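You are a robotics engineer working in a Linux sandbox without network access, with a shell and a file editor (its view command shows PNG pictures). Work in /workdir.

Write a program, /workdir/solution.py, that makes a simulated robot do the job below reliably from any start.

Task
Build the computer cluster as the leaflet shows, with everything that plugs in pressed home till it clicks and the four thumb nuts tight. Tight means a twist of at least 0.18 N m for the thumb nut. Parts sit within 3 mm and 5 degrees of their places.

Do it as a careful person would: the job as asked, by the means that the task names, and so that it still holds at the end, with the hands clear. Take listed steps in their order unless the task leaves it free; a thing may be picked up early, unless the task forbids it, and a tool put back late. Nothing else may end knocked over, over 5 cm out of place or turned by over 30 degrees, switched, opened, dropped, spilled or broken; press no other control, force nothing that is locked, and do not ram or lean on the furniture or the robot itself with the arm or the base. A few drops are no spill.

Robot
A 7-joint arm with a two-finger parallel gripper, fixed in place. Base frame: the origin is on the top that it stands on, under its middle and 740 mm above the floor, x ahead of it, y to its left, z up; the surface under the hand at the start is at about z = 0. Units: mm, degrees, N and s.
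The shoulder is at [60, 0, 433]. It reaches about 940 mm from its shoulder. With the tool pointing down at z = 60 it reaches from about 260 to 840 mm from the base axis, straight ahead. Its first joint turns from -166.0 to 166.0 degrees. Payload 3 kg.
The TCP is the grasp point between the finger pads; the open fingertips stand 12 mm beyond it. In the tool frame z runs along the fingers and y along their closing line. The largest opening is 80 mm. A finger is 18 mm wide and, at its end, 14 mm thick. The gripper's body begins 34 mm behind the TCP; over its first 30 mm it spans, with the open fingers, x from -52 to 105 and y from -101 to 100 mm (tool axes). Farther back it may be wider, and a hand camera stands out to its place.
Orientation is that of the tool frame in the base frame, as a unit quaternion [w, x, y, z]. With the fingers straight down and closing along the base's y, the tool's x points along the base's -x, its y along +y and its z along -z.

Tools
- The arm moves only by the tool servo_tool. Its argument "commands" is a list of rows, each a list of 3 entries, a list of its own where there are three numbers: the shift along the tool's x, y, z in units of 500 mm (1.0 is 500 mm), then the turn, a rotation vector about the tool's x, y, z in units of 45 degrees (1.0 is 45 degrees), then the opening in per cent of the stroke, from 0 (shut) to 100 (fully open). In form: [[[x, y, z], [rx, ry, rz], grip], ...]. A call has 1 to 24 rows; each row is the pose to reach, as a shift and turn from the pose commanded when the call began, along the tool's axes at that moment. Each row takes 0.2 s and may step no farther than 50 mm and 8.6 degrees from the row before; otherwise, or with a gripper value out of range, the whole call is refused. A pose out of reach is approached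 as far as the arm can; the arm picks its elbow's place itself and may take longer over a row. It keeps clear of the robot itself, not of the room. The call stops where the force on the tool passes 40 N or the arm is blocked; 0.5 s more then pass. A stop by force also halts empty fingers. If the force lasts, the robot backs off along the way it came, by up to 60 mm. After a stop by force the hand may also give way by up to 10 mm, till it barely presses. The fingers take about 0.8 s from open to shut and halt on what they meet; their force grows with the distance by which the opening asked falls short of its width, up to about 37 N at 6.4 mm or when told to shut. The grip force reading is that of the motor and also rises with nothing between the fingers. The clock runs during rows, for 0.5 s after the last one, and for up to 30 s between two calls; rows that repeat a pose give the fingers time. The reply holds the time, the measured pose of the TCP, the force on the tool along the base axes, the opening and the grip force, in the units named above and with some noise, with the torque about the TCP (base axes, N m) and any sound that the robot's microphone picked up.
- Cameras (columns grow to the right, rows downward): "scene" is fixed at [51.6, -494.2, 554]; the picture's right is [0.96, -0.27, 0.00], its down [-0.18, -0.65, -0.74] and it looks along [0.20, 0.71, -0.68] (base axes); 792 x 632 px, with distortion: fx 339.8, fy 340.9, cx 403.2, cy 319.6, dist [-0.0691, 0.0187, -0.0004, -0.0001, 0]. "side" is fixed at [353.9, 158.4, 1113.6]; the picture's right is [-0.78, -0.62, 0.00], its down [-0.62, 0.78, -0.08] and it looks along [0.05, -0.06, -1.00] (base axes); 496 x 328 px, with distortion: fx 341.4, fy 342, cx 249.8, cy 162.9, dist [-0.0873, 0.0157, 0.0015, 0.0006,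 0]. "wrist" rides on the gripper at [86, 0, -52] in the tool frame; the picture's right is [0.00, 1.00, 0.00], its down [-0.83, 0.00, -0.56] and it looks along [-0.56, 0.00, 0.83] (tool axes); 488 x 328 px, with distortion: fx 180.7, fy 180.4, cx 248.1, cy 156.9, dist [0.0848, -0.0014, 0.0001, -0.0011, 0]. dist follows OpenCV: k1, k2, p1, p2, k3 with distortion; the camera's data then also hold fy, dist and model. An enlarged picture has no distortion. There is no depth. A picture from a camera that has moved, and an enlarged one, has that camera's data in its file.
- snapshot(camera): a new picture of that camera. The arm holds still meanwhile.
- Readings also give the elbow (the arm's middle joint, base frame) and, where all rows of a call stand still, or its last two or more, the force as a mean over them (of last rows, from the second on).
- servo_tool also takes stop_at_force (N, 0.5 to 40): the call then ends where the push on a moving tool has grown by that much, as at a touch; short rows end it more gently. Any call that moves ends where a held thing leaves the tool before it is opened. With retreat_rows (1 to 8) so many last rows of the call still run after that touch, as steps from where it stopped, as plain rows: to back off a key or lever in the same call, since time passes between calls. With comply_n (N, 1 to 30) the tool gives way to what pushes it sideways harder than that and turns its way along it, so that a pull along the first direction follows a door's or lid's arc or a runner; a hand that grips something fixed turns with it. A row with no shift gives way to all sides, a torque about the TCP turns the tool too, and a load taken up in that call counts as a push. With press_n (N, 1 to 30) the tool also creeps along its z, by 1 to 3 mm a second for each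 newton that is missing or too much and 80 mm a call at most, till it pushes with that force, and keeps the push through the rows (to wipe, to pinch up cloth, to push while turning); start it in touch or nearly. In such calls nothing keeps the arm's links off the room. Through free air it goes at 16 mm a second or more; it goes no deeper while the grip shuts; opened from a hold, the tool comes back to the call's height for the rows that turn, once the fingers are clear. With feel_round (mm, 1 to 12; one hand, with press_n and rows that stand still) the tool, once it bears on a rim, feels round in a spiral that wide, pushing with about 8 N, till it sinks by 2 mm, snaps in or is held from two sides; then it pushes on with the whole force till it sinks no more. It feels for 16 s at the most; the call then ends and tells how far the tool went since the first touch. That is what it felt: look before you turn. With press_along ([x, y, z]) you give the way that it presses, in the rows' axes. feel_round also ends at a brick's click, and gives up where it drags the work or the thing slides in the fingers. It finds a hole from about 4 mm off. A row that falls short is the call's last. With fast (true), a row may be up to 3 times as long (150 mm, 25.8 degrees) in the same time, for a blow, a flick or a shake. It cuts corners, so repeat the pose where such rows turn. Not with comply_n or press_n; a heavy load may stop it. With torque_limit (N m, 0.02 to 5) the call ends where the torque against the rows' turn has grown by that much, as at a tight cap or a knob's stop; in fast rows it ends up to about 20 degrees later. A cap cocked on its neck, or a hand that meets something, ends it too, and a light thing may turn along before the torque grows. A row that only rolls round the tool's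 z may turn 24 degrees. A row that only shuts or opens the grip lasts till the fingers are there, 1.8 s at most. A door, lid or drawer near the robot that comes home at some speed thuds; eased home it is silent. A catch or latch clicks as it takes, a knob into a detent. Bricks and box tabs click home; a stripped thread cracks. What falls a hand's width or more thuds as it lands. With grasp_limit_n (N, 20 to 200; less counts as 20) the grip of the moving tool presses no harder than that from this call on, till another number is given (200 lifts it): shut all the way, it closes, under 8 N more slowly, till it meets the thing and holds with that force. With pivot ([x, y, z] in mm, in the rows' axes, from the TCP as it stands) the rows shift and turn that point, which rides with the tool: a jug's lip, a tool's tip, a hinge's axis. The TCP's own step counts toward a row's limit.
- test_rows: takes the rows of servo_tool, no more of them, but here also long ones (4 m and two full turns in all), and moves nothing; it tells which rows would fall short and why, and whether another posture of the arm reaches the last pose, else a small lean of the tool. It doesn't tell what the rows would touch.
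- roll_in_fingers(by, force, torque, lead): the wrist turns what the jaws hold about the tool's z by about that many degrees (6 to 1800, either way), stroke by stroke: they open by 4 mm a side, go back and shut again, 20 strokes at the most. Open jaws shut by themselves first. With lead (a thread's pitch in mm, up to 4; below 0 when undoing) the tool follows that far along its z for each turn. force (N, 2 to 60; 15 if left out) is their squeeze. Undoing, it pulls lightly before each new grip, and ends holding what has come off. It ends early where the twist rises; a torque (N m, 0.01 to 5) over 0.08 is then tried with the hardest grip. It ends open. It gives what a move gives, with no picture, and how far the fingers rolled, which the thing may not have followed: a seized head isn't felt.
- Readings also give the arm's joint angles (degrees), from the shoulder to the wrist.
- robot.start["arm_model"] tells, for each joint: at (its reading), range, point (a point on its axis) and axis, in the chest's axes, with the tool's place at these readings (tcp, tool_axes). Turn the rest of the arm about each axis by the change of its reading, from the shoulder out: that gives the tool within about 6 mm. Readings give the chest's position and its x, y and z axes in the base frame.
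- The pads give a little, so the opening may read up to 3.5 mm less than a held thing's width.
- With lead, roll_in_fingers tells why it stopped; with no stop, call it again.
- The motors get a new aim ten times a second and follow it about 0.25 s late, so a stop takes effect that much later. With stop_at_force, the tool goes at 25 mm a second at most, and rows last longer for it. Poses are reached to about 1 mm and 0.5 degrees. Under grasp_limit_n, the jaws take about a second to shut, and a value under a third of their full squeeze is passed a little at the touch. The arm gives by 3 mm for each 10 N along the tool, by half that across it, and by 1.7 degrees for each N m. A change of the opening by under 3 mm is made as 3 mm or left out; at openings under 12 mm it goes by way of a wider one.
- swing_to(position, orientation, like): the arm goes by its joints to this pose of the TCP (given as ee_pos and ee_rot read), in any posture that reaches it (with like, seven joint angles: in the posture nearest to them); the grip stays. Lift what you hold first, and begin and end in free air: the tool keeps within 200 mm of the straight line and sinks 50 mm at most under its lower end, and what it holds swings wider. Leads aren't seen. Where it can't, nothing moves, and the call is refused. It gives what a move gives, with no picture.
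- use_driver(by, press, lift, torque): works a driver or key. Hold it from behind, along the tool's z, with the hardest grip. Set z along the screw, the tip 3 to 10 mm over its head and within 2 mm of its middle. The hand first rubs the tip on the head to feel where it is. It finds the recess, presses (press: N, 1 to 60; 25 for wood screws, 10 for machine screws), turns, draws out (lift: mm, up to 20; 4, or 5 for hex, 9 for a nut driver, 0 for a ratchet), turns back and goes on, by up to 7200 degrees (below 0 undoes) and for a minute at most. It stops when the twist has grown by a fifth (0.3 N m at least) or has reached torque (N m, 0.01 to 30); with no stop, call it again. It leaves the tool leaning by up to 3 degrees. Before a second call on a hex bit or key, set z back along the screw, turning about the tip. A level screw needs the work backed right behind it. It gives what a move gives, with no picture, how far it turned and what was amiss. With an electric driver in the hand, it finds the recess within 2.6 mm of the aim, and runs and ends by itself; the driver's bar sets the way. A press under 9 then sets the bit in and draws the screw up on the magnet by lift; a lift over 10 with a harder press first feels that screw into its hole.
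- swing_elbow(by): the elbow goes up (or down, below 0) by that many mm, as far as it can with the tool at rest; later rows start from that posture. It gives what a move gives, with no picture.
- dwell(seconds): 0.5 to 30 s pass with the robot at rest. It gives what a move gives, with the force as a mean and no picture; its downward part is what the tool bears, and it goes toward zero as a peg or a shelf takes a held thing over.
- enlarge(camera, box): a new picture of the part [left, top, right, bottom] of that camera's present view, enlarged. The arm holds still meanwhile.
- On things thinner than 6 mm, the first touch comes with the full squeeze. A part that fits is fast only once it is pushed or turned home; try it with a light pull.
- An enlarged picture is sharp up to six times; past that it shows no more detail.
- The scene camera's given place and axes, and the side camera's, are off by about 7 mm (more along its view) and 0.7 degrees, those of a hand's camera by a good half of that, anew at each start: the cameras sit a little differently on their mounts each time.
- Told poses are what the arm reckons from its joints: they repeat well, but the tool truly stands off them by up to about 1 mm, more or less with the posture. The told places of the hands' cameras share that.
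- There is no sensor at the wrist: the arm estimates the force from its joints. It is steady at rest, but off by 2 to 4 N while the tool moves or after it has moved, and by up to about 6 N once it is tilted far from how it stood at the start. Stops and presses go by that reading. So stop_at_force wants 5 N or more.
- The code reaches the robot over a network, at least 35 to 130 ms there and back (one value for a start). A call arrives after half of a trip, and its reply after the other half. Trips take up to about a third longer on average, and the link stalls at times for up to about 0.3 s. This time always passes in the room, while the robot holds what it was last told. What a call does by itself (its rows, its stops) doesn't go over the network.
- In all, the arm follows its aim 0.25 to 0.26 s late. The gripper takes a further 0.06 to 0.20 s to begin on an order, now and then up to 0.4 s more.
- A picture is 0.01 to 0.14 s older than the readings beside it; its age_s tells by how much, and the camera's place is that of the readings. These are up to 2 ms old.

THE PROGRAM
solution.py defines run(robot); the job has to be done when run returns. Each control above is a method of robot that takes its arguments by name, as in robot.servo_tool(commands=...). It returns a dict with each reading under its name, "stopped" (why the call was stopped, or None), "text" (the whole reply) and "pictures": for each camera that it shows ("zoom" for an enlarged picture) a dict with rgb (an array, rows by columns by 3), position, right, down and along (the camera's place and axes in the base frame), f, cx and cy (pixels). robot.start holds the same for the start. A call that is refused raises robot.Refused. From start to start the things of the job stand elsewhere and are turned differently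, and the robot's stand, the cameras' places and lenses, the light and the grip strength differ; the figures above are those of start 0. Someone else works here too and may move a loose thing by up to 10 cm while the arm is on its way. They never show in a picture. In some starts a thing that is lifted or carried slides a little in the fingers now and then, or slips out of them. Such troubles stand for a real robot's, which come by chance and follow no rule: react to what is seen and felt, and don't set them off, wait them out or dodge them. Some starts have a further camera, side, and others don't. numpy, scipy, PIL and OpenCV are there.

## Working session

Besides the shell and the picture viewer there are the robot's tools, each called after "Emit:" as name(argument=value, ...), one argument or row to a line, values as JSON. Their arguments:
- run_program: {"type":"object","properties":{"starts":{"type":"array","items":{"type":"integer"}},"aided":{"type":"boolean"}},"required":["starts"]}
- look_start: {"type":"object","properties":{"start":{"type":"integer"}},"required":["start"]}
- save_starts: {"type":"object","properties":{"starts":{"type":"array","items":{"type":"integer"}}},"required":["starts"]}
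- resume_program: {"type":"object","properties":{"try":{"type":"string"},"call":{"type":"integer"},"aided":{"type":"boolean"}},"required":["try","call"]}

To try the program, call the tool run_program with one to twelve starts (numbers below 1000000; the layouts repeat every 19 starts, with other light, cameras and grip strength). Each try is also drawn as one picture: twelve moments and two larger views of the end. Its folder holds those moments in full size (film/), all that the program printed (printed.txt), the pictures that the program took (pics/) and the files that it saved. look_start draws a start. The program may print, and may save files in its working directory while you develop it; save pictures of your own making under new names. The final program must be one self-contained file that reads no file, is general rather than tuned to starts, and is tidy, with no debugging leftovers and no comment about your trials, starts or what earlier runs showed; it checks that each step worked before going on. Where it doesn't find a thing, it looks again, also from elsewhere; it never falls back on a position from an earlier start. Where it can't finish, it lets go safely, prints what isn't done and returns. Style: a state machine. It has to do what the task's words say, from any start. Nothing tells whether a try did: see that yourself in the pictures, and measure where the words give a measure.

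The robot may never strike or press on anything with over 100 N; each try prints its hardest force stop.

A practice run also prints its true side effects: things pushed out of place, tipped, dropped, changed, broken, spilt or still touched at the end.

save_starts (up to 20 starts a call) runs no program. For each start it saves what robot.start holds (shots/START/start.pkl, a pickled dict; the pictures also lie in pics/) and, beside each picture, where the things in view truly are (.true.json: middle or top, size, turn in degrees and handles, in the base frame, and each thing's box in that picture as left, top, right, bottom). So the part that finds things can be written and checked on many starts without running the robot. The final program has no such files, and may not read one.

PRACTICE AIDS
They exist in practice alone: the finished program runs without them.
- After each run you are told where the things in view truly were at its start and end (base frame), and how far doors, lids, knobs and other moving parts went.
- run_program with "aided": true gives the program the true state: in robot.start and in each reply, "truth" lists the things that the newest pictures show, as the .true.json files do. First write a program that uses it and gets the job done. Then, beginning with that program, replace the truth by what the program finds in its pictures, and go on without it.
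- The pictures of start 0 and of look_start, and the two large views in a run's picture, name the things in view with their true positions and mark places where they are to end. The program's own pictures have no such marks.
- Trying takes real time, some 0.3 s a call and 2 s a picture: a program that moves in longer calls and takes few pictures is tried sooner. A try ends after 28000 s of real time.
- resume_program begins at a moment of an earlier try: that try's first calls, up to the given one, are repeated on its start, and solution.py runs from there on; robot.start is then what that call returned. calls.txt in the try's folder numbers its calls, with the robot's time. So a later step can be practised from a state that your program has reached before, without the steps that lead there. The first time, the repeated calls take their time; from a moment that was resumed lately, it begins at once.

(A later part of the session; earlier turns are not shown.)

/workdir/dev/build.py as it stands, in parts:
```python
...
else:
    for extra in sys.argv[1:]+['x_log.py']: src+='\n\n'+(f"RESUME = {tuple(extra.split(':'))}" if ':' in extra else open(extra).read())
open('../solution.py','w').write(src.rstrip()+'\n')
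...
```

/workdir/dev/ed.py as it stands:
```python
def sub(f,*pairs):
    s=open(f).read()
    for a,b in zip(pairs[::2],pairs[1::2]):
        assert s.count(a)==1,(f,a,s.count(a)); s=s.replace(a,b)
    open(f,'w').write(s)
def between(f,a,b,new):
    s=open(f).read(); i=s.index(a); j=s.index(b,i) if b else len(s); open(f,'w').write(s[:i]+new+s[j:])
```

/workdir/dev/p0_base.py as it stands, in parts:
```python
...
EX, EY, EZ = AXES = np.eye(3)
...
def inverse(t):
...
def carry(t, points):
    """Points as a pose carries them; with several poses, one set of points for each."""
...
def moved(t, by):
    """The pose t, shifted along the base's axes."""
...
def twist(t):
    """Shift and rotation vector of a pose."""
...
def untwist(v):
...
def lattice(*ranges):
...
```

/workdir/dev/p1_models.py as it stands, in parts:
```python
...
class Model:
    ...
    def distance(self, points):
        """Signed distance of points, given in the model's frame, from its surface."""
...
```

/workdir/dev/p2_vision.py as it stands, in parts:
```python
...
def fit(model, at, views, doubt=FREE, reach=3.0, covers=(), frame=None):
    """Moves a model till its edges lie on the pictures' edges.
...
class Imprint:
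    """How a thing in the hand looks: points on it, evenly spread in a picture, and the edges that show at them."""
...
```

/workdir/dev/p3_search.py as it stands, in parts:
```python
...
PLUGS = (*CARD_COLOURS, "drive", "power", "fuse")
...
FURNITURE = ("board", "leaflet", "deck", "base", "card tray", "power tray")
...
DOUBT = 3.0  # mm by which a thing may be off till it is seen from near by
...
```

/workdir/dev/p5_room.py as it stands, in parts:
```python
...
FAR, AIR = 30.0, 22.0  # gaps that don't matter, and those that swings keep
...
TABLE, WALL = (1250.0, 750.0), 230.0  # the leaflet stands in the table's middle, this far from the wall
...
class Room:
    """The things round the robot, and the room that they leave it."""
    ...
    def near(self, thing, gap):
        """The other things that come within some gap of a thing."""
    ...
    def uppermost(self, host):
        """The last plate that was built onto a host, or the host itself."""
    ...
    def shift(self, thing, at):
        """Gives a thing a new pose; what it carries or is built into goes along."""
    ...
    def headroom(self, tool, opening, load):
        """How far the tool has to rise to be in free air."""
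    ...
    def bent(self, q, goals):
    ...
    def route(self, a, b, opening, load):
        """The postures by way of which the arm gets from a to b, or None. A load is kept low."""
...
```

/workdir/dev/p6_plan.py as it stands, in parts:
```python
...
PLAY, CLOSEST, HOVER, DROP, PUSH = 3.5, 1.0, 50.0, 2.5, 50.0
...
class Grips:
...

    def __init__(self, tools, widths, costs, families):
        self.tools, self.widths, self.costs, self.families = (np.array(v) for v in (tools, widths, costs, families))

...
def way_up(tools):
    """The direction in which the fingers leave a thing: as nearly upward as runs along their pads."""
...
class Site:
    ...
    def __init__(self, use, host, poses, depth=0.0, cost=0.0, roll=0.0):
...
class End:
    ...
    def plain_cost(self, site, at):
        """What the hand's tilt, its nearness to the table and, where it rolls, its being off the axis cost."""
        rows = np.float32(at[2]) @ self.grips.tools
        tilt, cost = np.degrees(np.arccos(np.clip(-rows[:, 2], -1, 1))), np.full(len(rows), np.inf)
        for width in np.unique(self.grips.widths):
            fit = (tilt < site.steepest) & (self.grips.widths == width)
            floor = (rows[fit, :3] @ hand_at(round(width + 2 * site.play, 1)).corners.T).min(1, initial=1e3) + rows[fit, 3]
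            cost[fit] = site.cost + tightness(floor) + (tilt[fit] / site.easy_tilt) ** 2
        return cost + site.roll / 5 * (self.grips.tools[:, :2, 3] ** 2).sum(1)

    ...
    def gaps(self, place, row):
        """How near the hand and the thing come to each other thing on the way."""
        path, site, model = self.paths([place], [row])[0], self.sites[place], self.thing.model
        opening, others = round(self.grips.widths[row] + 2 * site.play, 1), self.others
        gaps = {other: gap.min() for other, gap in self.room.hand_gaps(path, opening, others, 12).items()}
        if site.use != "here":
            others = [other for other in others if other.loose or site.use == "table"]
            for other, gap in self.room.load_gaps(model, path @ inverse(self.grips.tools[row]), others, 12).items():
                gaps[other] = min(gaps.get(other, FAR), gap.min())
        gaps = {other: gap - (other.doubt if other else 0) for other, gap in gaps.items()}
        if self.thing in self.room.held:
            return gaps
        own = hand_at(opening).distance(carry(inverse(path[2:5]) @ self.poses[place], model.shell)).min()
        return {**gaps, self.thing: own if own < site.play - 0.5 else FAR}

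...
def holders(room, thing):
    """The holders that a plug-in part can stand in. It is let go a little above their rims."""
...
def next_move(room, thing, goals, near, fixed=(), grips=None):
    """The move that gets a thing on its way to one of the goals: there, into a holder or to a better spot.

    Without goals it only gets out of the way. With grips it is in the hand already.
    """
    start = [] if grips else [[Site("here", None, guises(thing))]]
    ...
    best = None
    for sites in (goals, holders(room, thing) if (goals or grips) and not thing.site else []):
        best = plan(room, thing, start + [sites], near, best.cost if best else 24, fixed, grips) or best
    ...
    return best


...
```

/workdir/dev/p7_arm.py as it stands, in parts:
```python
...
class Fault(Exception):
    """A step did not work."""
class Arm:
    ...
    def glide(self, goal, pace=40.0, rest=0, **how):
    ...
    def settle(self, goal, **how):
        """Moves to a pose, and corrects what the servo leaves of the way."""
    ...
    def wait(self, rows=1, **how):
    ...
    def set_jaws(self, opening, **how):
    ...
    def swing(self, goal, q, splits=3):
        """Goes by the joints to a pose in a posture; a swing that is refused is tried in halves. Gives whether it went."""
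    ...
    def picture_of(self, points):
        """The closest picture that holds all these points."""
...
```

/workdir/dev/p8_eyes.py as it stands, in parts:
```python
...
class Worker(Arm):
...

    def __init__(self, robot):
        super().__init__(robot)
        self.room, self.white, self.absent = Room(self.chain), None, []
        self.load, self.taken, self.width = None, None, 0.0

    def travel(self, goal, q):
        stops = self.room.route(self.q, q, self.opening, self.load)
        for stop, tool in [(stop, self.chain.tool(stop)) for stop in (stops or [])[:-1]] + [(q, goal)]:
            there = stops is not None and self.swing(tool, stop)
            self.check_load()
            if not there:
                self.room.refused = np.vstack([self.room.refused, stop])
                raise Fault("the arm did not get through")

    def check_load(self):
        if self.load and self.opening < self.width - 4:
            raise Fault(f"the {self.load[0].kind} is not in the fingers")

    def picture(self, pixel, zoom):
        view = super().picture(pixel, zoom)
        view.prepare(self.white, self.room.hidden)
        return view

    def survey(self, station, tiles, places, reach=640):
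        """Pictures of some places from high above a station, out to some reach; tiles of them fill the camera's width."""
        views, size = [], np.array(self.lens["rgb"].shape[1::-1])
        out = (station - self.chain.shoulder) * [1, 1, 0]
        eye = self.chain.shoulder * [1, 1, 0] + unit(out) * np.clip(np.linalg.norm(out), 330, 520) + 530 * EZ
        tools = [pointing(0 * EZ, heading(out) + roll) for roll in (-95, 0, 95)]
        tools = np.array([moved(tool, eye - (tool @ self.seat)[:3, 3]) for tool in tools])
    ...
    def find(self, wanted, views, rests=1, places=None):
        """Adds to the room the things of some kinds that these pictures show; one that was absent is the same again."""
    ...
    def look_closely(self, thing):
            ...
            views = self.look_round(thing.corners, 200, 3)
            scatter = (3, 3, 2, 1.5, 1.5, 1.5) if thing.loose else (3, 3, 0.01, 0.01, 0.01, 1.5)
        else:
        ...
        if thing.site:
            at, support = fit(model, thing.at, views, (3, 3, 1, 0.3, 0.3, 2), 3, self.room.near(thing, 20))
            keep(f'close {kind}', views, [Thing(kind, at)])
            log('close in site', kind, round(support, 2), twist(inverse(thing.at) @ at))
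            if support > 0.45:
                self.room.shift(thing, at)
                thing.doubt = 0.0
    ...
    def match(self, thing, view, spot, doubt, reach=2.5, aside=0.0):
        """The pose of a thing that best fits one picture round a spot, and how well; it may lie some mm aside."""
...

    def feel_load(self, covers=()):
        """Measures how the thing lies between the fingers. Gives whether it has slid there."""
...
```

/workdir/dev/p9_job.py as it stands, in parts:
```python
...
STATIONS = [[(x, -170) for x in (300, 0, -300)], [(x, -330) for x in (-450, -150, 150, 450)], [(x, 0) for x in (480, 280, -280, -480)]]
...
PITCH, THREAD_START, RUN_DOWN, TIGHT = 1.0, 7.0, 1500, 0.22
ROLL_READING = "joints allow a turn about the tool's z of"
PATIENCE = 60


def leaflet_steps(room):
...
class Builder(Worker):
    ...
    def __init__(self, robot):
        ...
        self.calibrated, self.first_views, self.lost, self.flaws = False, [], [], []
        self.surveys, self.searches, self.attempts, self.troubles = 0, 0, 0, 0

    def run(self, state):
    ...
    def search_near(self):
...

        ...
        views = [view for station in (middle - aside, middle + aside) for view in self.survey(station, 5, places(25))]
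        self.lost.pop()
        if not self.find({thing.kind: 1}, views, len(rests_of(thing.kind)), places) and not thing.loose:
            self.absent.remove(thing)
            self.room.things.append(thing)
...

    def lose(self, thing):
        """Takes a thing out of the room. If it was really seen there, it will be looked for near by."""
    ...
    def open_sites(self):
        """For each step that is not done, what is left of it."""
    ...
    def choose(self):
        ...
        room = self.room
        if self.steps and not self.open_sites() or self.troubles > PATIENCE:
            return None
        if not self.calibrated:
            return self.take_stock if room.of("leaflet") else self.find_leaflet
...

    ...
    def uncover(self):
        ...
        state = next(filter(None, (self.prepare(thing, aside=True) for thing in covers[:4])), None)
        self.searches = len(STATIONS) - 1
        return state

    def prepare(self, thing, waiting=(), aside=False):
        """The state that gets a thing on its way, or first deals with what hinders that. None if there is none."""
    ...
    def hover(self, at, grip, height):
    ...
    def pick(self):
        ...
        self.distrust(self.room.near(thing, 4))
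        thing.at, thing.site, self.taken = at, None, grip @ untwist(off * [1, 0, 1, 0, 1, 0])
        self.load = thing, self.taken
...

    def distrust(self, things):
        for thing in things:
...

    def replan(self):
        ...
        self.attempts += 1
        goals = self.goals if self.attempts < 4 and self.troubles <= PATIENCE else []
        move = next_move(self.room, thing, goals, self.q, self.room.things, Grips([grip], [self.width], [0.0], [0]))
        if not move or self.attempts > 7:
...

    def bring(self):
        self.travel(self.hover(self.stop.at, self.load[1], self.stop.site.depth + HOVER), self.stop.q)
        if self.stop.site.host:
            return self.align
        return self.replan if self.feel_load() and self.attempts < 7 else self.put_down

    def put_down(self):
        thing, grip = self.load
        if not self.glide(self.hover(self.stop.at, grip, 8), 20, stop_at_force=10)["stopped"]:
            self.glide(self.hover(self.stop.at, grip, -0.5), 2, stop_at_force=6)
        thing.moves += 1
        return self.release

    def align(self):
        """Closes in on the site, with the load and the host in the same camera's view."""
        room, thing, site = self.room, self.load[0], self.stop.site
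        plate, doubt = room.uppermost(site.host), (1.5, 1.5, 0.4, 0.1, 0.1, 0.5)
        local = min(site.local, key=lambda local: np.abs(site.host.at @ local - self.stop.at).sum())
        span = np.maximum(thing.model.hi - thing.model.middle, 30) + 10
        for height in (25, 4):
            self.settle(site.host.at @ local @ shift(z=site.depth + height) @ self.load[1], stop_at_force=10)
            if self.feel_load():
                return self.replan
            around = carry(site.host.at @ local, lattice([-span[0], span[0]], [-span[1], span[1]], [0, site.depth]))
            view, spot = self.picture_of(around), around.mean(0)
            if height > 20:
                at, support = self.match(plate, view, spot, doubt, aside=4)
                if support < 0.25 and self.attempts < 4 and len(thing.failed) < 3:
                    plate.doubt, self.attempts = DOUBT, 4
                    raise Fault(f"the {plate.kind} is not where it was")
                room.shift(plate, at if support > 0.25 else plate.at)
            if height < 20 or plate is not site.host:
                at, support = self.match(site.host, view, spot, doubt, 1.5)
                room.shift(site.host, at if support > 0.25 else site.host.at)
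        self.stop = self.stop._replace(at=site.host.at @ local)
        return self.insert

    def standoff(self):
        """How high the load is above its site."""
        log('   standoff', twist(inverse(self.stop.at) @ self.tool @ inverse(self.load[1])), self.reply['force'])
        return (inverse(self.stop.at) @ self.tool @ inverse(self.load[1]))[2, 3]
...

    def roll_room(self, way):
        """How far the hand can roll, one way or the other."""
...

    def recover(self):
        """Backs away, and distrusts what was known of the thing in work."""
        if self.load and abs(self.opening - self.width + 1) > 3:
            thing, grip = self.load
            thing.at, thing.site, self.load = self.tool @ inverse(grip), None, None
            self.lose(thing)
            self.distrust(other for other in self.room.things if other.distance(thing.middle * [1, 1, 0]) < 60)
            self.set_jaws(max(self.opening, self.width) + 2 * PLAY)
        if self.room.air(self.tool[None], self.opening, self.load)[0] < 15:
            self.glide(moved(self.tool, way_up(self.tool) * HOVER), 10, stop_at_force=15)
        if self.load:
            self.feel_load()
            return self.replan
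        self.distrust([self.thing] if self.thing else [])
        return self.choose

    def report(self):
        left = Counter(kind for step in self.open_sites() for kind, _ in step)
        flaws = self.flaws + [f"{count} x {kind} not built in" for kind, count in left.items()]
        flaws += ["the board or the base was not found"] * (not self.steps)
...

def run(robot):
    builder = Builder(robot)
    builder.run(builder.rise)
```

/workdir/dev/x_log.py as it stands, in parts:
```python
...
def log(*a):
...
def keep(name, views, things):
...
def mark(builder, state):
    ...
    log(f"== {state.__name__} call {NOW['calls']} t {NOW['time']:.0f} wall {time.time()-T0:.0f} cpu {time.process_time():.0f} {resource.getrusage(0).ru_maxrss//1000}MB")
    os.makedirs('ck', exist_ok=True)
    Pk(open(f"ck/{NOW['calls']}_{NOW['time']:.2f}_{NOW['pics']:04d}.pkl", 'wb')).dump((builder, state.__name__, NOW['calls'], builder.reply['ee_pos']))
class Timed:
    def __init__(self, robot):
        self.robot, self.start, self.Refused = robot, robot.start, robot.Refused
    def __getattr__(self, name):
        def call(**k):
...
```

```bash
cd /workdir/dev; python3 - <<'P'
from ed import *
sub('p6_plan.py','''        if self.thing in self.room.held:
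            return gaps
''','','''        return {**gaps, self.thing: own if own < site.play - 0.5 else FAR}''',
'''        in_hand = len(self.grips.tools) == 1
        return {**gaps, self.thing: FAR if own > site.play - 0.5 else max(own, CLOSEST) if in_hand else own}''',
'''    for sites in (goals, holders(room, thing) if (goals or grips) and not thing.site else []):''',
'''    for sites in (goals, holders(room, thing) if (goals or grips) and not thing.site else []) * (not thing.doubt):''',
'''        return cost + site.roll / 5 * (self.grips.tools[:, :2, 3] ** 2).sum(1)''',
'''        pressed = site.use == "goal" and self.thing.kind in PLUGS
        return cost + (site.roll / 5 + pressed / 150) * (self.grips.tools[:, :2, 3] ** 2).sum(1)''')
between('p8_eyes.py','    def __init__','    def check_load','''    def __init__(self, robot):
        super().__init__(robot)
        self.room, self.white, self.absent = Room(self.chain), None, []
        self.load, self.imprint, self.width = None, None, 0.0

    def rise_to_air(self):
        rise = self.room.headroom(self.tool, self.opening, self.load)
        if rise:
            self.glide(moved(self.tool, rise * EZ), 15)
            self.check_load()

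    def travel(self, goal, q):
        """Goes to a pose of the tool in some posture: straight up into free air, across by the joints, and straight down."""
        self.rise_to_air()
        drop = self.room.headroom(goal, self.opening, self.load)
        high = moved(goal, drop * EZ)
        q = self.room.bent(q, [high])[0] if drop else q
        stops = self.room.route(self.q, q, self.opening, self.load)
        log('   travel', drop, stops and len(stops))
        for stop, tool in [(stop, self.chain.tool(stop)) for stop in (stops or [])[:-1]] + [(q, high)]:
            there = stops is not None and self.swing(tool, stop)
            self.check_load()
            if not there:
                self.room.refused = np.vstack([self.room.refused, stop])
                raise Fault("the arm did not get through")
        if drop and self.glide(goal, 15, stop_at_force=12)["stopped"]:
            raise Fault("the hand met something")

''')
sub('p8_eyes.py','''            if support > 0.45:
                self.room.shift(thing, at)''','''            if support > (0.5 if thing.loose else 0.62):
                self.room.shift(thing, at)''','(3, 3, 1, 0.3, 0.3, 2), 3, self.room.near(thing, 20))','(3, 3, 1, 1, 1, 2) if thing.loose else (9, 9, 1, 0.3, 0.3, 5), 3, self.room.near(thing, 20))',
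'''            scatter = (3, 3, 2, 1.5, 1.5, 1.5) if thing.loose else (3, 3, 0.01, 0.01, 0.01, 1.5)''',
'''            scatter = (4, 4, 2, 1.5, 1.5, 2) if thing.loose else (5, 5, 0.01, 0.01, 0.01, 2.5)''')
between('p8_eyes.py','    def feel_load',None,'''    def load_picture(self):
        """A picture of the thing in the hand."""
        self.check_load()
        thing, grip = self.load
        thing.at = self.tool @ inverse(grip)
        view = self.picture_of(thing.corners)
        view.prepare(self.white, None)
        return view

    def note_load(self, view, covers=(), doubt=0.4):
        """Measures how the thing lies between the fingers, and notes how it looks there."""
        thing, before = self.load[0], self.load[0].at
        thing.at, support = fit(thing.model, thing.at, [view], doubt * np.array([1, 0.5, 1, 1, 3, 1]), 1.2, covers, self.tool)
        self.load, self.imprint = (thing, inverse(thing.at) @ self.tool), Imprint(thing.model, thing.at, view, covers)
        keep(f'note {thing.kind}', [view], [thing])
        log('note', thing.kind, round(support, 2), twist(inverse(self.tool) @ thing.at @ inverse(before) @ self.tool), self.opening)

    def track_load(self, view=None):
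        """Follows the thing between the fingers. Gives whether it has slid; if it can't be followed it is in doubt."""
        view, thing = view or self.load_picture(), self.load[0]
        before, corners = thing.at, thing.corners
        at, likeness = self.imprint.find(thing.at, view)
        if likeness > 0.4:
            thing.at, self.load = at, (thing, inverse(at) @ self.tool)
        slid = np.linalg.norm(thing.corners - corners, axis=1).max() > 1.5 or (likeness <= 0.4 and not thing.doubt)
        thing.doubt = thing.doubt if likeness > 0.4 else DOUBT
        keep(f'load {thing.kind}', [view], [thing])
        log('load', thing.kind, round(likeness, 2), twist(inverse(self.tool) @ thing.at @ inverse(before) @ self.tool)[[0, 2, 4]], self.opening, 'SLID' * int(slid))
        return slid


''')
sub('p9_job.py','PATIENCE = 60\n','PATIENCE = 60\nNUDGES = [(0, 0), (0.8, 0.8), (-0.8, -0.8), (0.8, -0.8), (-0.8, 0.8)]\n',
'''        self.surveys, self.searches, self.attempts, self.troubles = 0, 0, 0, 0
''','''        self.surveys, self.searches, self.attempts, self.troubles, self.balks = 0, 0, 0, 0, Counter()
''','''        if self.steps and not self.open_sites() or self.troubles > PATIENCE:
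            return None
''','''        if self.steps and not self.open_sites() or self.troubles > PATIENCE:
            return self.finish
''','''        self.searches = len(STATIONS) - 1
        return state
''','''        self.searches = len(STATIONS) - 1
        return state or self.finish
''','''        self.lost.pop()
''','''        self.lost.pop()
        keep(f'near {thing.kind}', views, [thing])
''')
between('p9_job.py','        thing.at, thing.site, self.taken = at','    def distrust','''        thing.site, self.load = None, (thing, grip @ untwist(off * [1, 0, 1, 0, 1, 0]))
        if abs(self.opening - self.width + 1) > 3:
            raise Fault(f"the fingers did not close on the {thing.kind}")
        self.note_load(self.load_picture(), self.room.near(thing, 10), 0.05)
        return self.lift

    def lift(self):
        self.glide(moved(self.tool, way_up(self.tool) * HOVER), 10)
        view = self.load_picture()
        slid = self.track_load(view)
        self.note_load(view)
        return self.replan if slid else self.bring

''')
between('p9_job.py','    def bring','    def roll_room','''    def bring(self):
        site = self.stop.site
        self.travel(self.hover(self.stop.at, self.load[1], site.depth + HOVER), self.stop.q)
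        if site.host:
            return self.align
        return self.replan if self.track_load() and self.attempts < 7 else self.put_down

    def put_down(self):
        thing, grip = self.load
        if not self.glide(self.hover(self.stop.at, grip, 8), 20, stop_at_force=8)["stopped"]:
            self.glide(self.hover(self.stop.at, grip, -0.5), 2, stop_at_force=6)
        thing.moves += 1
        return self.release

    def align(self):
        """Closes in on the site, with the load and the host in the same camera's view."""
        room, thing, site = self.room, self.load[0], self.stop.site
        plate, doubt = room.uppermost(site.host), (1.5, 1.5, 0.4, 0.1, 0.1, 0.5)
        local = min(site.local, key=lambda local: np.abs(site.host.at @ local - self.stop.at).sum())
        span = np.maximum(thing.model.hi - thing.model.middle, 30) + 10
        for height in (25, 4):
            self.settle(site.host.at @ local @ shift(z=site.depth + height) @ self.load[1], stop_at_force=10)
            if self.track_load():
                return self.replan
            around = carry(site.host.at @ local, lattice([-span[0], span[0]], [-span[1], span[1]], [0, site.depth]))
            view, spot = self.picture_of(around), around.mean(0)
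            if height > 20:
                at, support = self.match(plate, view, spot, doubt, aside=4)
                if support < 0.48 and self.balks[site] < 2:
                    self.balks[site] += 1
                    plate.doubt = DOUBT
                    raise Fault(f"the {plate.kind} is not where it was")
                room.shift(plate, at if support > 0.4 else plate.at)
            if height < 20 or plate is not site.host:
                at, support = self.match(site.host, view, spot, doubt, 1.5)
                room.shift(site.host, at if support > 0.4 else site.host.at)
        self.stop = self.stop._replace(at=site.host.at @ local)
        return self.insert

    def standoff(self):
        """How high the load is above its site."""
        log('   standoff', twist(inverse(self.stop.at) @ self.tool @ inverse(self.load[1])), self.reply['force'])
        return (inverse(self.stop.at) @ self.tool @ inverse(self.load[1]))[2, 3]

    def clicked(self):
        return any(sound in self.reply.get("heard", "") for sound in ("snap", "click"))

    def insert(self):
        """Lowers the load into its site, feels for the opening if it meets the rim, and presses a plug home."""
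        (thing, grip), site = self.load, self.stop.site
        plug, plate = site.use == "goal" and thing.kind in PLUGS, thing.kind in FURNITURE
        rim = site.depth - 1.2 if plug else THREAD_START if thing.kind == "nut" else 1.5
        seat = self.stop.at @ shift(*NUDGES[self.attempts % len(NUDGES) * plate])
        down = (-seat[:3, 2] @ self.tool[:3, :3]).tolist()
        self.settle(seat @ shift(z=site.depth + 2) @ grip, stop_at_force=10)
        self.glide(seat @ grip, 2, stop_at_force=6)
        self.check_load()
        if plate and rim < self.standoff() < site.depth - 7:
            self.wait(24, press_n=8, press_along=down)
        if not plate and self.standoff() > rim:
            self.wait(4, press_n=28 if plug else 10, feel_round=3, press_along=down)
            log('felt', self.reply.get('the tool went since the first touch'))
        for force in (26, 30) * plug:
            if not self.clicked() and -2 < self.standoff() < site.depth:
                self.wait(12, press_n=force, press_along=down)
        self.check_load()
        home = self.clicked() if plug else self.standoff() < rim + 0.5
        if site.use == "holder":
            self.track_load()
        if not home or thing.doubt:
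            self.glide(moved(self.tool, (site.depth + 30) * EZ), 5)
            self.room.uppermost(site.host).doubt = DOUBT * (self.attempts > 1)
            raise Fault(f"the {thing.kind} did not go in")
        thing.site = site
        return self.tighten if thing.kind == "nut" else self.release

''')
sub('p9_job.py','''        goals = self.goals if self.attempts < 4 and self.troubles <= PATIENCE else []
''','''        sure = not any(self.room.uppermost(site.host).doubt for site in self.goals)
        goals = self.goals if sure and self.attempts < 5 and self.troubles <= PATIENCE else []
''')
between('p9_job.py','    def recover','    def report','''    def recover(self):
        """Backs away, and distrusts what was known of the thing in work."""
        if self.load and abs(self.opening - self.width + 1) > 3:
            thing, grip = self.load
            thing.at, thing.site, self.load = self.tool @ inverse(grip), None, None
            self.lose(thing)
            self.distrust(other for other in self.room.things if other.distance(thing.middle * [1, 1, 0]) < 60)
            self.set_jaws(max(self.opening, self.width) + 2 * PLAY)
        self.rise_to_air()
        if self.load:
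            self.track_load()
            return self.replan
        self.distrust([self.thing] if self.thing else [])
        return self.choose

    def finish(self):
        self.rise_to_air()

''')
sub('x_log.py',"    os.makedirs('ck', exist_ok=True)\n","    os.makedirs('ck', exist_ok=True)\n    stop = state.__name__ == 'uncover' or builder.troubles - NOW.setdefault('t0', builder.troubles) > 12 or time.time() - T0 > WALL * 60\n",
"builder.reply['ee_pos']))\n","builder.reply['ee_pos']))\n    if stop: log('EARLY STOP'); builder.report(); raise Halt\nclass Halt(BaseException): pass\nWALL = 60\n",
"def run(robot):\n","def run(robot):\n    try: dev_run(robot)\n    except Halt: pass\ndef dev_run(robot):\n")
P
grep -n "def holders" -A5 p6_plan.py; cat build.py; grep -h "heard" /workdir/runs/021*/log.txt | grep -o "'heard': '[^']*'" | sort | uniq -c
```

```text
229:def holders(room, thing):
230-    """The holders that a plug-in part can stand in. It is let go a little above their rims."""
231-    return [Site("holder", tray, [shift(*place, HOLDER_TOP + DROP) @ side for side in HALF_TURNS], -thing.model.lo[2] - DROP, 2.5)
232-            for kind, places in HOLDERS.get(thing.kind, {}).items() for tray in room.of(kind) for place in places]
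233-
234-
import glob,sys,os,re
os.chdir(os.path.dirname(os.path.abspath(__file__)))
src=''.join(open(f).read() for f in sorted(glob.glob('p[0-9]_*.py')))
if 'final' in sys.argv: src=re.sub(r'(?m)^ *(log|keep|mark)\(.*\n','',src)
else:
    for extra in sys.argv[1:]+['x_log.py']: src+='\n\n'+(f"RESUME = {tuple(extra.split(':'))}" if ':' in extra else open(extra).read())
open('../solution.py','w').write(src.rstrip()+'\n')
compile(src,'solution.py','exec'); print(len(src.splitlines()),'lines')
      1 'heard': 'pop'
     18 'heard': 'snap'
      1 'heard': 'thud, thud'
      1 'heard': 'thud, thud, thud, thud'
```

```bash
cd /workdir/dev; wc -l p*.py x_log.py; python3 build.py; cd ..; python3 -c "import solution; print('ok')"; python3 -m pyflakes solution.py 2>/dev/null | head; grep -n "feel_load\|\"taken\"\|\.taken\|\"due\"" dev/p*.py | head
```

```text
    99 p0_base.py
   261 p1_models.py
   326 p2_vision.py
   179 p3_search.py
   158 p4_body.py
   217 p5_room.py
   307 p6_plan.py
    92 p7_arm.py
   205 p8_eyes.py
   432 p9_job.py
    61 x_log.py
  2337 total
2339 lines
ok
```

```bash
cd /workdir/dev; cat p9_job.py
```

```text
# ----------------------------------------------------------------------------- the job

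STOCK = [{"deck": 1}, {"base": 1}, {"card tray": 1}, {"power tray": 1}, *({colour: 1} for colour in CARD_COLOURS),
         {"nut": 4}, {"fuse": 1}, {"drive": 4, "power": 1}, {"spacer": 4}]
SPACER_FOOT = BOARD_SEAT + BOARD_TOP
DECK_FOOT = SPACER_FOOT + 60
NUT_FOOT = DECK_FOOT + DECK_TOP
STATIONS = [[(x, -170) for x in (300, 0, -300)], [(x, -330) for x in (-450, -150, 150, 450)], [(x, 0) for x in (480, 280, -280, -480)]]
LOOKOUTS = [(400, 100, 0), (350, -250, 0), (250, 400, 0)]
PITCH, THREAD_START, RUN_DOWN, TIGHT = 1.0, 7.0, 1500, 0.22
ROLL_READING = "joints allow a turn about the tool's z of"
PATIENCE = 60
NUDGES = [(0, 0), (0.8, 0.8), (-0.8, -0.8), (0.8, -0.8), (-0.8, 0.8)]


def leaflet_steps(room):
    """The steps in their order, each a list of a kind of part and its site."""
    def socket(kind, place):
        return kind, Site("goal", board, shift(*place, SOCKET_TOP) @ alike(kind), -MODELS[kind].lo[2])

    def on_studs(kind, at):
        return kind, Site("goal", base, at @ alike(kind), STUD_TOP - at[2, 3], roll=15 * (kind == "nut"))

    (base,), (board,) = room.of("base"), room.of("board")
    side = max(HALF_TURNS, key=lambda side: (base.at @ side)[:, 1] @ room.table[:, 1])
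    return [[on_studs("board", side @ shift(z=BOARD_SEAT))],
            [socket(colour, place) for colour, place in CARD_SOCKETS.items()],
            [socket("drive", place) for place in DRIVE_SOCKETS],
            [socket("fuse", FUSE_SOCKET)], [socket("power", POWER_SOCKET)],
            [on_studs("spacer", shift(*stud, SPACER_FOOT)) for stud in STUDS],
            [on_studs("deck", shift(z=DECK_FOOT))],
            [on_studs("nut", shift(*stud, NUT_FOOT)) for stud in STUDS]]


class Builder(Worker):
    """The state machine. Each state is a method that gives the next one."""

    def __init__(self, robot):
        super().__init__(robot)
        self.steps, self.thing, self.goals, self.move, self.stop = [], None, [], None, None
        self.calibrated, self.first_views, self.lost, self.flaws = False, [], [], []
        self.surveys, self.searches, self.attempts, self.troubles, self.balks = 0, 0, 0, 0, Counter()

    def run(self, state):
        while state:
            mark(self, state)
            try:
                state = state()
            except (Fault, self.robot.Refused) as fault:
                log('FAULT', fault)
                self.troubles += 1
                state = self.recover if self.troubles < PATIENCE + 20 else None
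        self.report()

    # --- learning where things are

    def rise(self):
        self.glide(moved(self.tool, 100 * EZ))
        return self.choose

    def balance(self, views):
        self.white = table_colour(views)
        for view in views:
            view.prepare(self.white, self.room.hidden)
        return views

    def find_leaflet(self):
        """The leaflet shows where the table is."""
        self.first_views = self.survey(np.array(LOOKOUTS[self.troubles % len(LOOKOUTS)]), 2, self.room.places(25), 2000)
        if not self.first_views or not self.find({"leaflet": 1}, self.balance(self.first_views)):
            raise Fault("the leaflet was not seen")
        return self.choose

    def survey_table(self):
        """Pictures of the whole table, from other stations each time."""
        stations = STATIONS[self.surveys % len(STATIONS)]
        self.surveys += 1
        return [view for station in stations for view in self.survey(carry(self.room.table, [*station, 0]), 5, self.room.places(25))]

    def take_stock(self):
        """Finds the board, calibrates the camera on it, and then finds all the rest."""
        self.room.things = self.room.of("stand", "leaflet")
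        views = self.balance(self.survey_table())
        if not self.find({"board": 1}, views) or not self.calibrate(*self.room.of("board")):
            raise Fault("the board was not seen well")
        self.calibrated = True
        for view in views + self.first_views:
            view.aim(self.mount)
        leaflet, = self.room.of("leaflet")
        for _ in range(2):
            leaflet.at = judged("leaflet", leaflet.at, self.first_views, []).at
            log('leaflet', leaflet.at[:3, 3], heading(leaflet.at[:, 0]), judged("leaflet", leaflet.at, self.first_views, []).score)
        leaflet.doubt, self.first_views = DOUBT / 2, []
        for wanted in STOCK:
            self.find(wanted, views, 2 if "spacer" in wanted else 1)
        return self.choose

    def missing(self):
        """How many things of each kind aren't known."""
        return sum(map(Counter, STOCK), Counter(board=1)) - Counter(thing.kind for thing in self.room.things)

    def search_table(self):
        self.searches += 1
        views = self.survey_table()
        for kind, count in self.missing().items():
            self.find({kind: count}, views, len(rests_of(kind)))
        return self.choose

    def search_near(self):
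        """Looks for a thing round where it was last. One that is fixed and doesn't show elsewhere is still there."""
        def places(step):
            found = self.room.places(step)
            return found[np.linalg.norm((found - middle)[:, :2], axis=1) < 190]

        thing = self.lost[-1]
        middle, aside = thing.middle, 90 * unit(np.cross(EZ, thing.middle - self.chain.shoulder))
        views = [view for station in (middle - aside, middle + aside) for view in self.survey(station, 5, places(25))]
        self.lost.pop()
        keep(f'near {thing.kind}', views, [thing])
        if not self.find({thing.kind: 1}, views, len(rests_of(thing.kind)), places) and not thing.loose:
            self.absent.remove(thing)
            self.room.things.append(thing)
            thing.doubt = 0.0
        return self.choose

    def lose(self, thing):
        """Takes a thing out of the room. If it was really seen there, it will be looked for near by."""
        self.room.things.remove(thing)
        self.absent.append(thing)
        self.lost += [thing] * int(thing.score > FAIR or not thing.loose)
        self.troubles += 1

    def inspect(self):
        if not self.look_closely(self.thing):
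            self.lose(self.thing)
        return self.choose

    # --- deciding

    def open_sites(self):
        """For each step that is not done, what is left of it."""
        filled = [thing.site for thing in self.room.things + self.absent]
        return [left for step in self.steps for left in [[(kind, site) for kind, site in step if site not in filled]] if left]

    def choose(self):
        """Finds what to do next: to look for something, or to move a part of the present step or what is in its way."""
        room = self.room
        if self.steps and not self.open_sites() or self.troubles > PATIENCE:
            return self.finish
        if not self.calibrated:
            return self.take_stock if room.of("leaflet") else self.find_leaflet
        if self.lost:
            return self.search_near
        self.thing = next((thing for thing in room.things if thing.loose and thing.score < 0.55), None)
        if self.thing:
            return self.inspect
        if self.missing() and self.surveys < 2:
            return self.search_table
        if room.of("base") and room.of("board"):
            self.steps = self.steps or leaflet_steps(room)
            parts = [thing for thing in room.of(*dict(self.open_sites()[0])) if thing.loose]
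            parts.sort(key=lambda part: (len(part.failed) // 2, not part.site, len(room.over(part)), -part.moves, part.doubt, -part.score))
            state = next(filter(None, map(self.prepare, parts)), None)
            if state:
                return state
        if self.missing() and self.searches < len(STATIONS):
            return self.search_table
        self.thing = next((thing for thing in room.things if thing.doubt and thing.kind not in ("stand", "leaflet")), None)
        return self.inspect if self.thing else self.push

    def push(self):
        """Slides a part that can't be taken where it lies some way aside."""
        wanted = dict(self.open_sites()[0]) if self.steps else {}
        for self.thing in [thing for thing in self.room.of(*wanted) if thing.loose and not thing.site and thing.moves < 6]:
            path, q = plan_push(self.room, self.thing, self.q) or (None, None)
            if q is not None:
                self.thing.moves += 1
                self.set_jaws(0)
                self.travel(path[0], q)
                if not self.glide(path[2], 10, stop_at_force=8)["stopped"]:
                    self.glide(path[-1], 5, stop_at_force=10)
                    self.thing.at = moved(self.thing.at, 0.9 * (self.tool - path[2])[:3, 3])
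                self.glide(moved(self.tool, 0.15 * (path[2] - path[-1])[:3, 3] + HOVER * EZ), 15)
                self.distrust([self.thing, *self.room.near(self.thing, 20)])
                return self.choose
        return self.uncover

    def uncover(self):
        """While something is missing, moves the things that lie highest, as it may be under them."""
        covers = [thing for thing in self.room.things if thing.loose and not thing.moves and not thing.site and self.missing()]
        covers.sort(key=lambda thing: -np.sort(thing.corners[:, 2])[3])
        state = next(filter(None, (self.prepare(thing, aside=True) for thing in covers[:4])), None)
        self.searches = len(STATIONS) - 1
        return state or self.finish

    def prepare(self, thing, waiting=(), aside=False):
        """The state that gets a thing on its way, or first deals with what hinders that. None if there is none."""
        room, waiting = self.room, (*waiting, thing)
        if thing.doubt:
            self.thing = thing
            return self.inspect
        for other in room.over(thing):
            state = other not in waiting and self.prepare(other, waiting)
            if state:
                return state
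        goals = [] if aside else [site for kind, site in self.open_sites()[0] if kind == thing.kind][:1]
        while len(waiting) < 7:
            move = next_move(room, thing, goals, self.q, waiting)
            if not move:
                break
            host = move.stops[1].site.host
            if host and room.uppermost(host).doubt:
                return self.prepare(room.uppermost(host))
            blockers = [other for stop in move.stops for other in stop.blockers]
            if not blockers:
                self.thing, self.goals, self.move = thing, goals, move
                return self.pick
            state = self.prepare(blockers[0], waiting)
            if state:
                return state
            waiting += (blockers[0],)
        return None

    # --- moving a thing

    def hover(self, at, grip, height):
        tool = at @ grip
        return moved(tool, way_up(tool) * height)

    def pick(self):
        thing, (_, grip, self.width, (start, self.stop)) = self.thing, self.move
        log('PICK', thing.kind, describe(self.move))
        thing.at, self.attempts = start.at, 0
        thing.failed.append(grip)
        self.set_jaws(self.width + 2 * PLAY)
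        self.travel(self.hover(thing.at, grip, HOVER), start.q)
        at, support = self.glance(thing, (2, 2, 0.3, 0.3, 0.3, 2))
        if support < 0.33 or np.linalg.norm(carry(at, thing.model.middle) - thing.middle) > 3.5:
            raise Fault(f"the {thing.kind} is not where it was")
        self.settle(self.hover(at, grip, 22), stop_at_force=10)
        if self.glide(at @ grip, rest=1, stop_at_force=10)["stopped"] and apart(self.tool, at @ grip)[0] > 1.5:
            raise Fault("the fingers met something")
        off = twist(inverse(at @ grip) @ self.tool)
        log('at grip', off)
        self.set_jaws(0)
        self.distrust(self.room.near(thing, 4))
        thing.site, self.load = None, (thing, grip @ untwist(off * [1, 0, 1, 0, 1, 0]))
        if abs(self.opening - self.width + 1) > 3:
            raise Fault(f"the fingers did not close on the {thing.kind}")
        self.note_load(self.load_picture(), self.room.near(thing, 10), 0.05)
        return self.lift

    def lift(self):
        self.glide(moved(self.tool, way_up(self.tool) * HOVER), 10)
        view = self.load_picture()
        slid = self.track_load(view)
        self.note_load(view)
        return self.replan if slid else self.bring

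    def distrust(self, things):
        for thing in things:
            thing.doubt = DOUBT if thing.loose else thing.doubt

    def replan(self):
        """Finds where the thing in the hand can go as it is held now; after some attempts it is only put down."""
        thing, grip = self.load
        self.attempts += 1
        sure = not any(self.room.uppermost(site.host).doubt for site in self.goals)
        goals = self.goals if sure and self.attempts < 5 and self.troubles <= PATIENCE else []
        move = next_move(self.room, thing, goals, self.q, self.room.things, Grips([grip], [self.width], [0.0], [0]))
        if not move or self.attempts > 7:
            self.stop = Stop(Site("table", None, []), moved(thing.at, -thing.corners[:, 2].min() * EZ), self.q, [])
            return self.put_down
        self.stop, = move.stops
        log('REPLAN', thing.kind, describe(move))
        return self.bring

    def bring(self):
        site = self.stop.site
        self.travel(self.hover(self.stop.at, self.load[1], site.depth + HOVER), self.stop.q)
        if site.host:
            return self.align
        return self.replan if self.track_load() and self.attempts < 7 else self.put_down

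    def put_down(self):
        thing, grip = self.load
        if not self.glide(self.hover(self.stop.at, grip, 8), 20, stop_at_force=8)["stopped"]:
            self.glide(self.hover(self.stop.at, grip, -0.5), 2, stop_at_force=6)
        thing.moves += 1
        return self.release

    def align(self):
        """Closes in on the site, with the load and the host in the same camera's view."""
        room, thing, site = self.room, self.load[0], self.stop.site
        plate, doubt = room.uppermost(site.host), (1.5, 1.5, 0.4, 0.1, 0.1, 0.5)
        local = min(site.local, key=lambda local: np.abs(site.host.at @ local - self.stop.at).sum())
        span = np.maximum(thing.model.hi - thing.model.middle, 30) + 10
        for height in (25, 4):
            self.settle(site.host.at @ local @ shift(z=site.depth + height) @ self.load[1], stop_at_force=10)
            if self.track_load():
                return self.replan
            around = carry(site.host.at @ local, lattice([-span[0], span[0]], [-span[1], span[1]], [0, site.depth]))
            view, spot = self.picture_of(around), around.mean(0)
            if height > 20:
                at, support = self.match(plate, view, spot, doubt, aside=4)
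                if support < 0.48 and self.balks[site] < 2:
                    self.balks[site] += 1
                    plate.doubt = DOUBT
                    raise Fault(f"the {plate.kind} is not where it was")
                room.shift(plate, at if support > 0.4 else plate.at)
            if height < 20 or plate is not site.host:
                at, support = self.match(site.host, view, spot, doubt, 1.5)
                room.shift(site.host, at if support > 0.4 else site.host.at)
        self.stop = self.stop._replace(at=site.host.at @ local)
        return self.insert

    def standoff(self):
        """How high the load is above its site."""
        log('   standoff', twist(inverse(self.stop.at) @ self.tool @ inverse(self.load[1])), self.reply['force'])
        return (inverse(self.stop.at) @ self.tool @ inverse(self.load[1]))[2, 3]

    def clicked(self):
        return any(sound in self.reply.get("heard", "") for sound in ("snap", "click"))

    def insert(self):
        """Lowers the load into its site, feels for the opening if it meets the rim, and presses a plug home."""
        (thing, grip), site = self.load, self.stop.site
        plug, plate = site.use == "goal" and thing.kind in PLUGS, thing.kind in FURNITURE
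        rim = site.depth - 1.2 if plug else THREAD_START if thing.kind == "nut" else 1.5
        seat = self.stop.at @ shift(*NUDGES[self.attempts % len(NUDGES) * plate])
        down = (-seat[:3, 2] @ self.tool[:3, :3]).tolist()
        self.settle(seat @ shift(z=site.depth + 2) @ grip, stop_at_force=10)
        self.glide(seat @ grip, 2, stop_at_force=6)
        self.check_load()
        if plate and rim < self.standoff() < site.depth - 7:
            self.wait(24, press_n=8, press_along=down)
        if not plate and self.standoff() > rim:
            self.wait(4, press_n=28 if plug else 10, feel_round=3, press_along=down)
            log('felt', self.reply.get('the tool went since the first touch'))
        for force in (26, 30) * plug:
            if not self.clicked() and -2 < self.standoff() < site.depth:
                self.wait(12, press_n=force, press_along=down)
        self.check_load()
        home = self.clicked() if plug else self.standoff() < rim + 0.5
        if site.use == "holder":
            self.track_load()
        if not home or thing.doubt:
            self.glide(moved(self.tool, (site.depth + 30) * EZ), 5)
            self.room.uppermost(site.host).doubt = DOUBT * (self.attempts > 1)
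            raise Fault(f"the {thing.kind} did not go in")
        thing.site = site
        return self.tighten if thing.kind == "nut" else self.release

    def roll_room(self, way):
        """How far the hand can roll, one way or the other."""
        limit, q, roll = np.max(way * np.array(self.reply.get(ROLL_READING, (90, -90)))), self.q[None], 0
        things = [thing for thing in self.room.things if thing.root is not self.load[0].root]
        while roll + 15 <= min(limit, 265):
            tool = (self.tool @ turn(EZ, way * (roll + 10)))[None]
            q = self.chain.solve(tool, q, 3)[0]
            gaps = self.room.hand_gaps(tool, self.width + 2 * PLAY, things, 12)
            if min(self.room.arm_gap(q)[0] - 3, gaps.pop(None)[0] + 12, *(gap[0] - 3 for gap in gaps.values())) < 0:
                break
            roll += 10
        return way * roll

    def tighten(self):
        """Screws the nut down, stroke by stroke, till three in a row meet the twist at once."""
        turned, stalls = 0.0, 0
        for _ in range(90):
            stroke = self.roll_room(1)
            gained = self.roll(stroke, np.clip(self.standoff(), 0, stroke / 360 * PITCH), torque_limit=TIGHT)
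            turned, stalls = turned + gained, stalls + 1 if self.reply["stopped"] and gained < 25 else 0
            log('stroke', stroke, round(gained), round(turned), stalls, self.reply['torque'][2])
            if stalls > 2 and turned > RUN_DOWN or turned > 3 * RUN_DOWN:
                break
            if stalls > 2:
                self.set_jaws(self.width + 2 * PLAY)
                self.roll(self.roll_room(1))
                self.set_jaws(0)
                turned += self.roll(self.roll_room(-1))
                continue
            self.set_jaws(self.width + 2 * PLAY)
            self.roll(self.roll_room(-1))
            self.set_jaws(0)
            self.check_load()
        self.flaws += ["a thumb nut did not come tight"] * (stalls < 3)
        return self.release

    def release(self):
        (thing, grip), site = self.load, self.stop.site
        thing.at, self.load = self.stop.at if thing.site else self.tool @ inverse(grip), None
        self.set_jaws(self.width + 2 * site.play)
        log('opened', twist(inverse(self.stop.at @ grip) @ self.tool)[:3], self.reply['force'])
        self.glide(moved(self.tool, way_up(self.tool) * (site.depth + HOVER)), 15)
        thing.doubt = DOUBT if thing.loose or thing.kind in FURNITURE else 0.0
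        if site.use == "holder":
            thing.at = thing.at @ shift(z=-DROP)
            at, support = self.glance(thing, (1.5, 1.5, 0.5, 1, 1, 2))
            thing.at, thing.doubt = (at, 0.0) if support > 0.5 else (thing.at, DOUBT)
        if site.host and self.attempts < 4:
            thing.failed, self.searches = thing.failed[:-1], 0
        return self.choose

    def recover(self):
        """Backs away, and distrusts what was known of the thing in work."""
        if self.load and abs(self.opening - self.width + 1) > 3:
            thing, grip = self.load
            thing.at, thing.site, self.load = self.tool @ inverse(grip), None, None
            self.lose(thing)
            self.distrust(other for other in self.room.things if other.distance(thing.middle * [1, 1, 0]) < 60)
            self.set_jaws(max(self.opening, self.width) + 2 * PLAY)
        self.rise_to_air()
        if self.load:
            self.track_load()
            return self.replan
        self.distrust([self.thing] if self.thing else [])
        return self.choose

    def finish(self):
        self.rise_to_air()

    def report(self):
        left = Counter(kind for step in self.open_sites() for kind, _ in step)
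        flaws = self.flaws + [f"{count} x {kind} not built in" for kind, count in left.items()]
        flaws += ["the board or the base was not found"] * (not self.steps)
        print("Not done: " + "; ".join(flaws) if flaws else "The cluster is built.")


def run(robot):
    builder = Builder(robot)
    builder.run(builder.rise)
```

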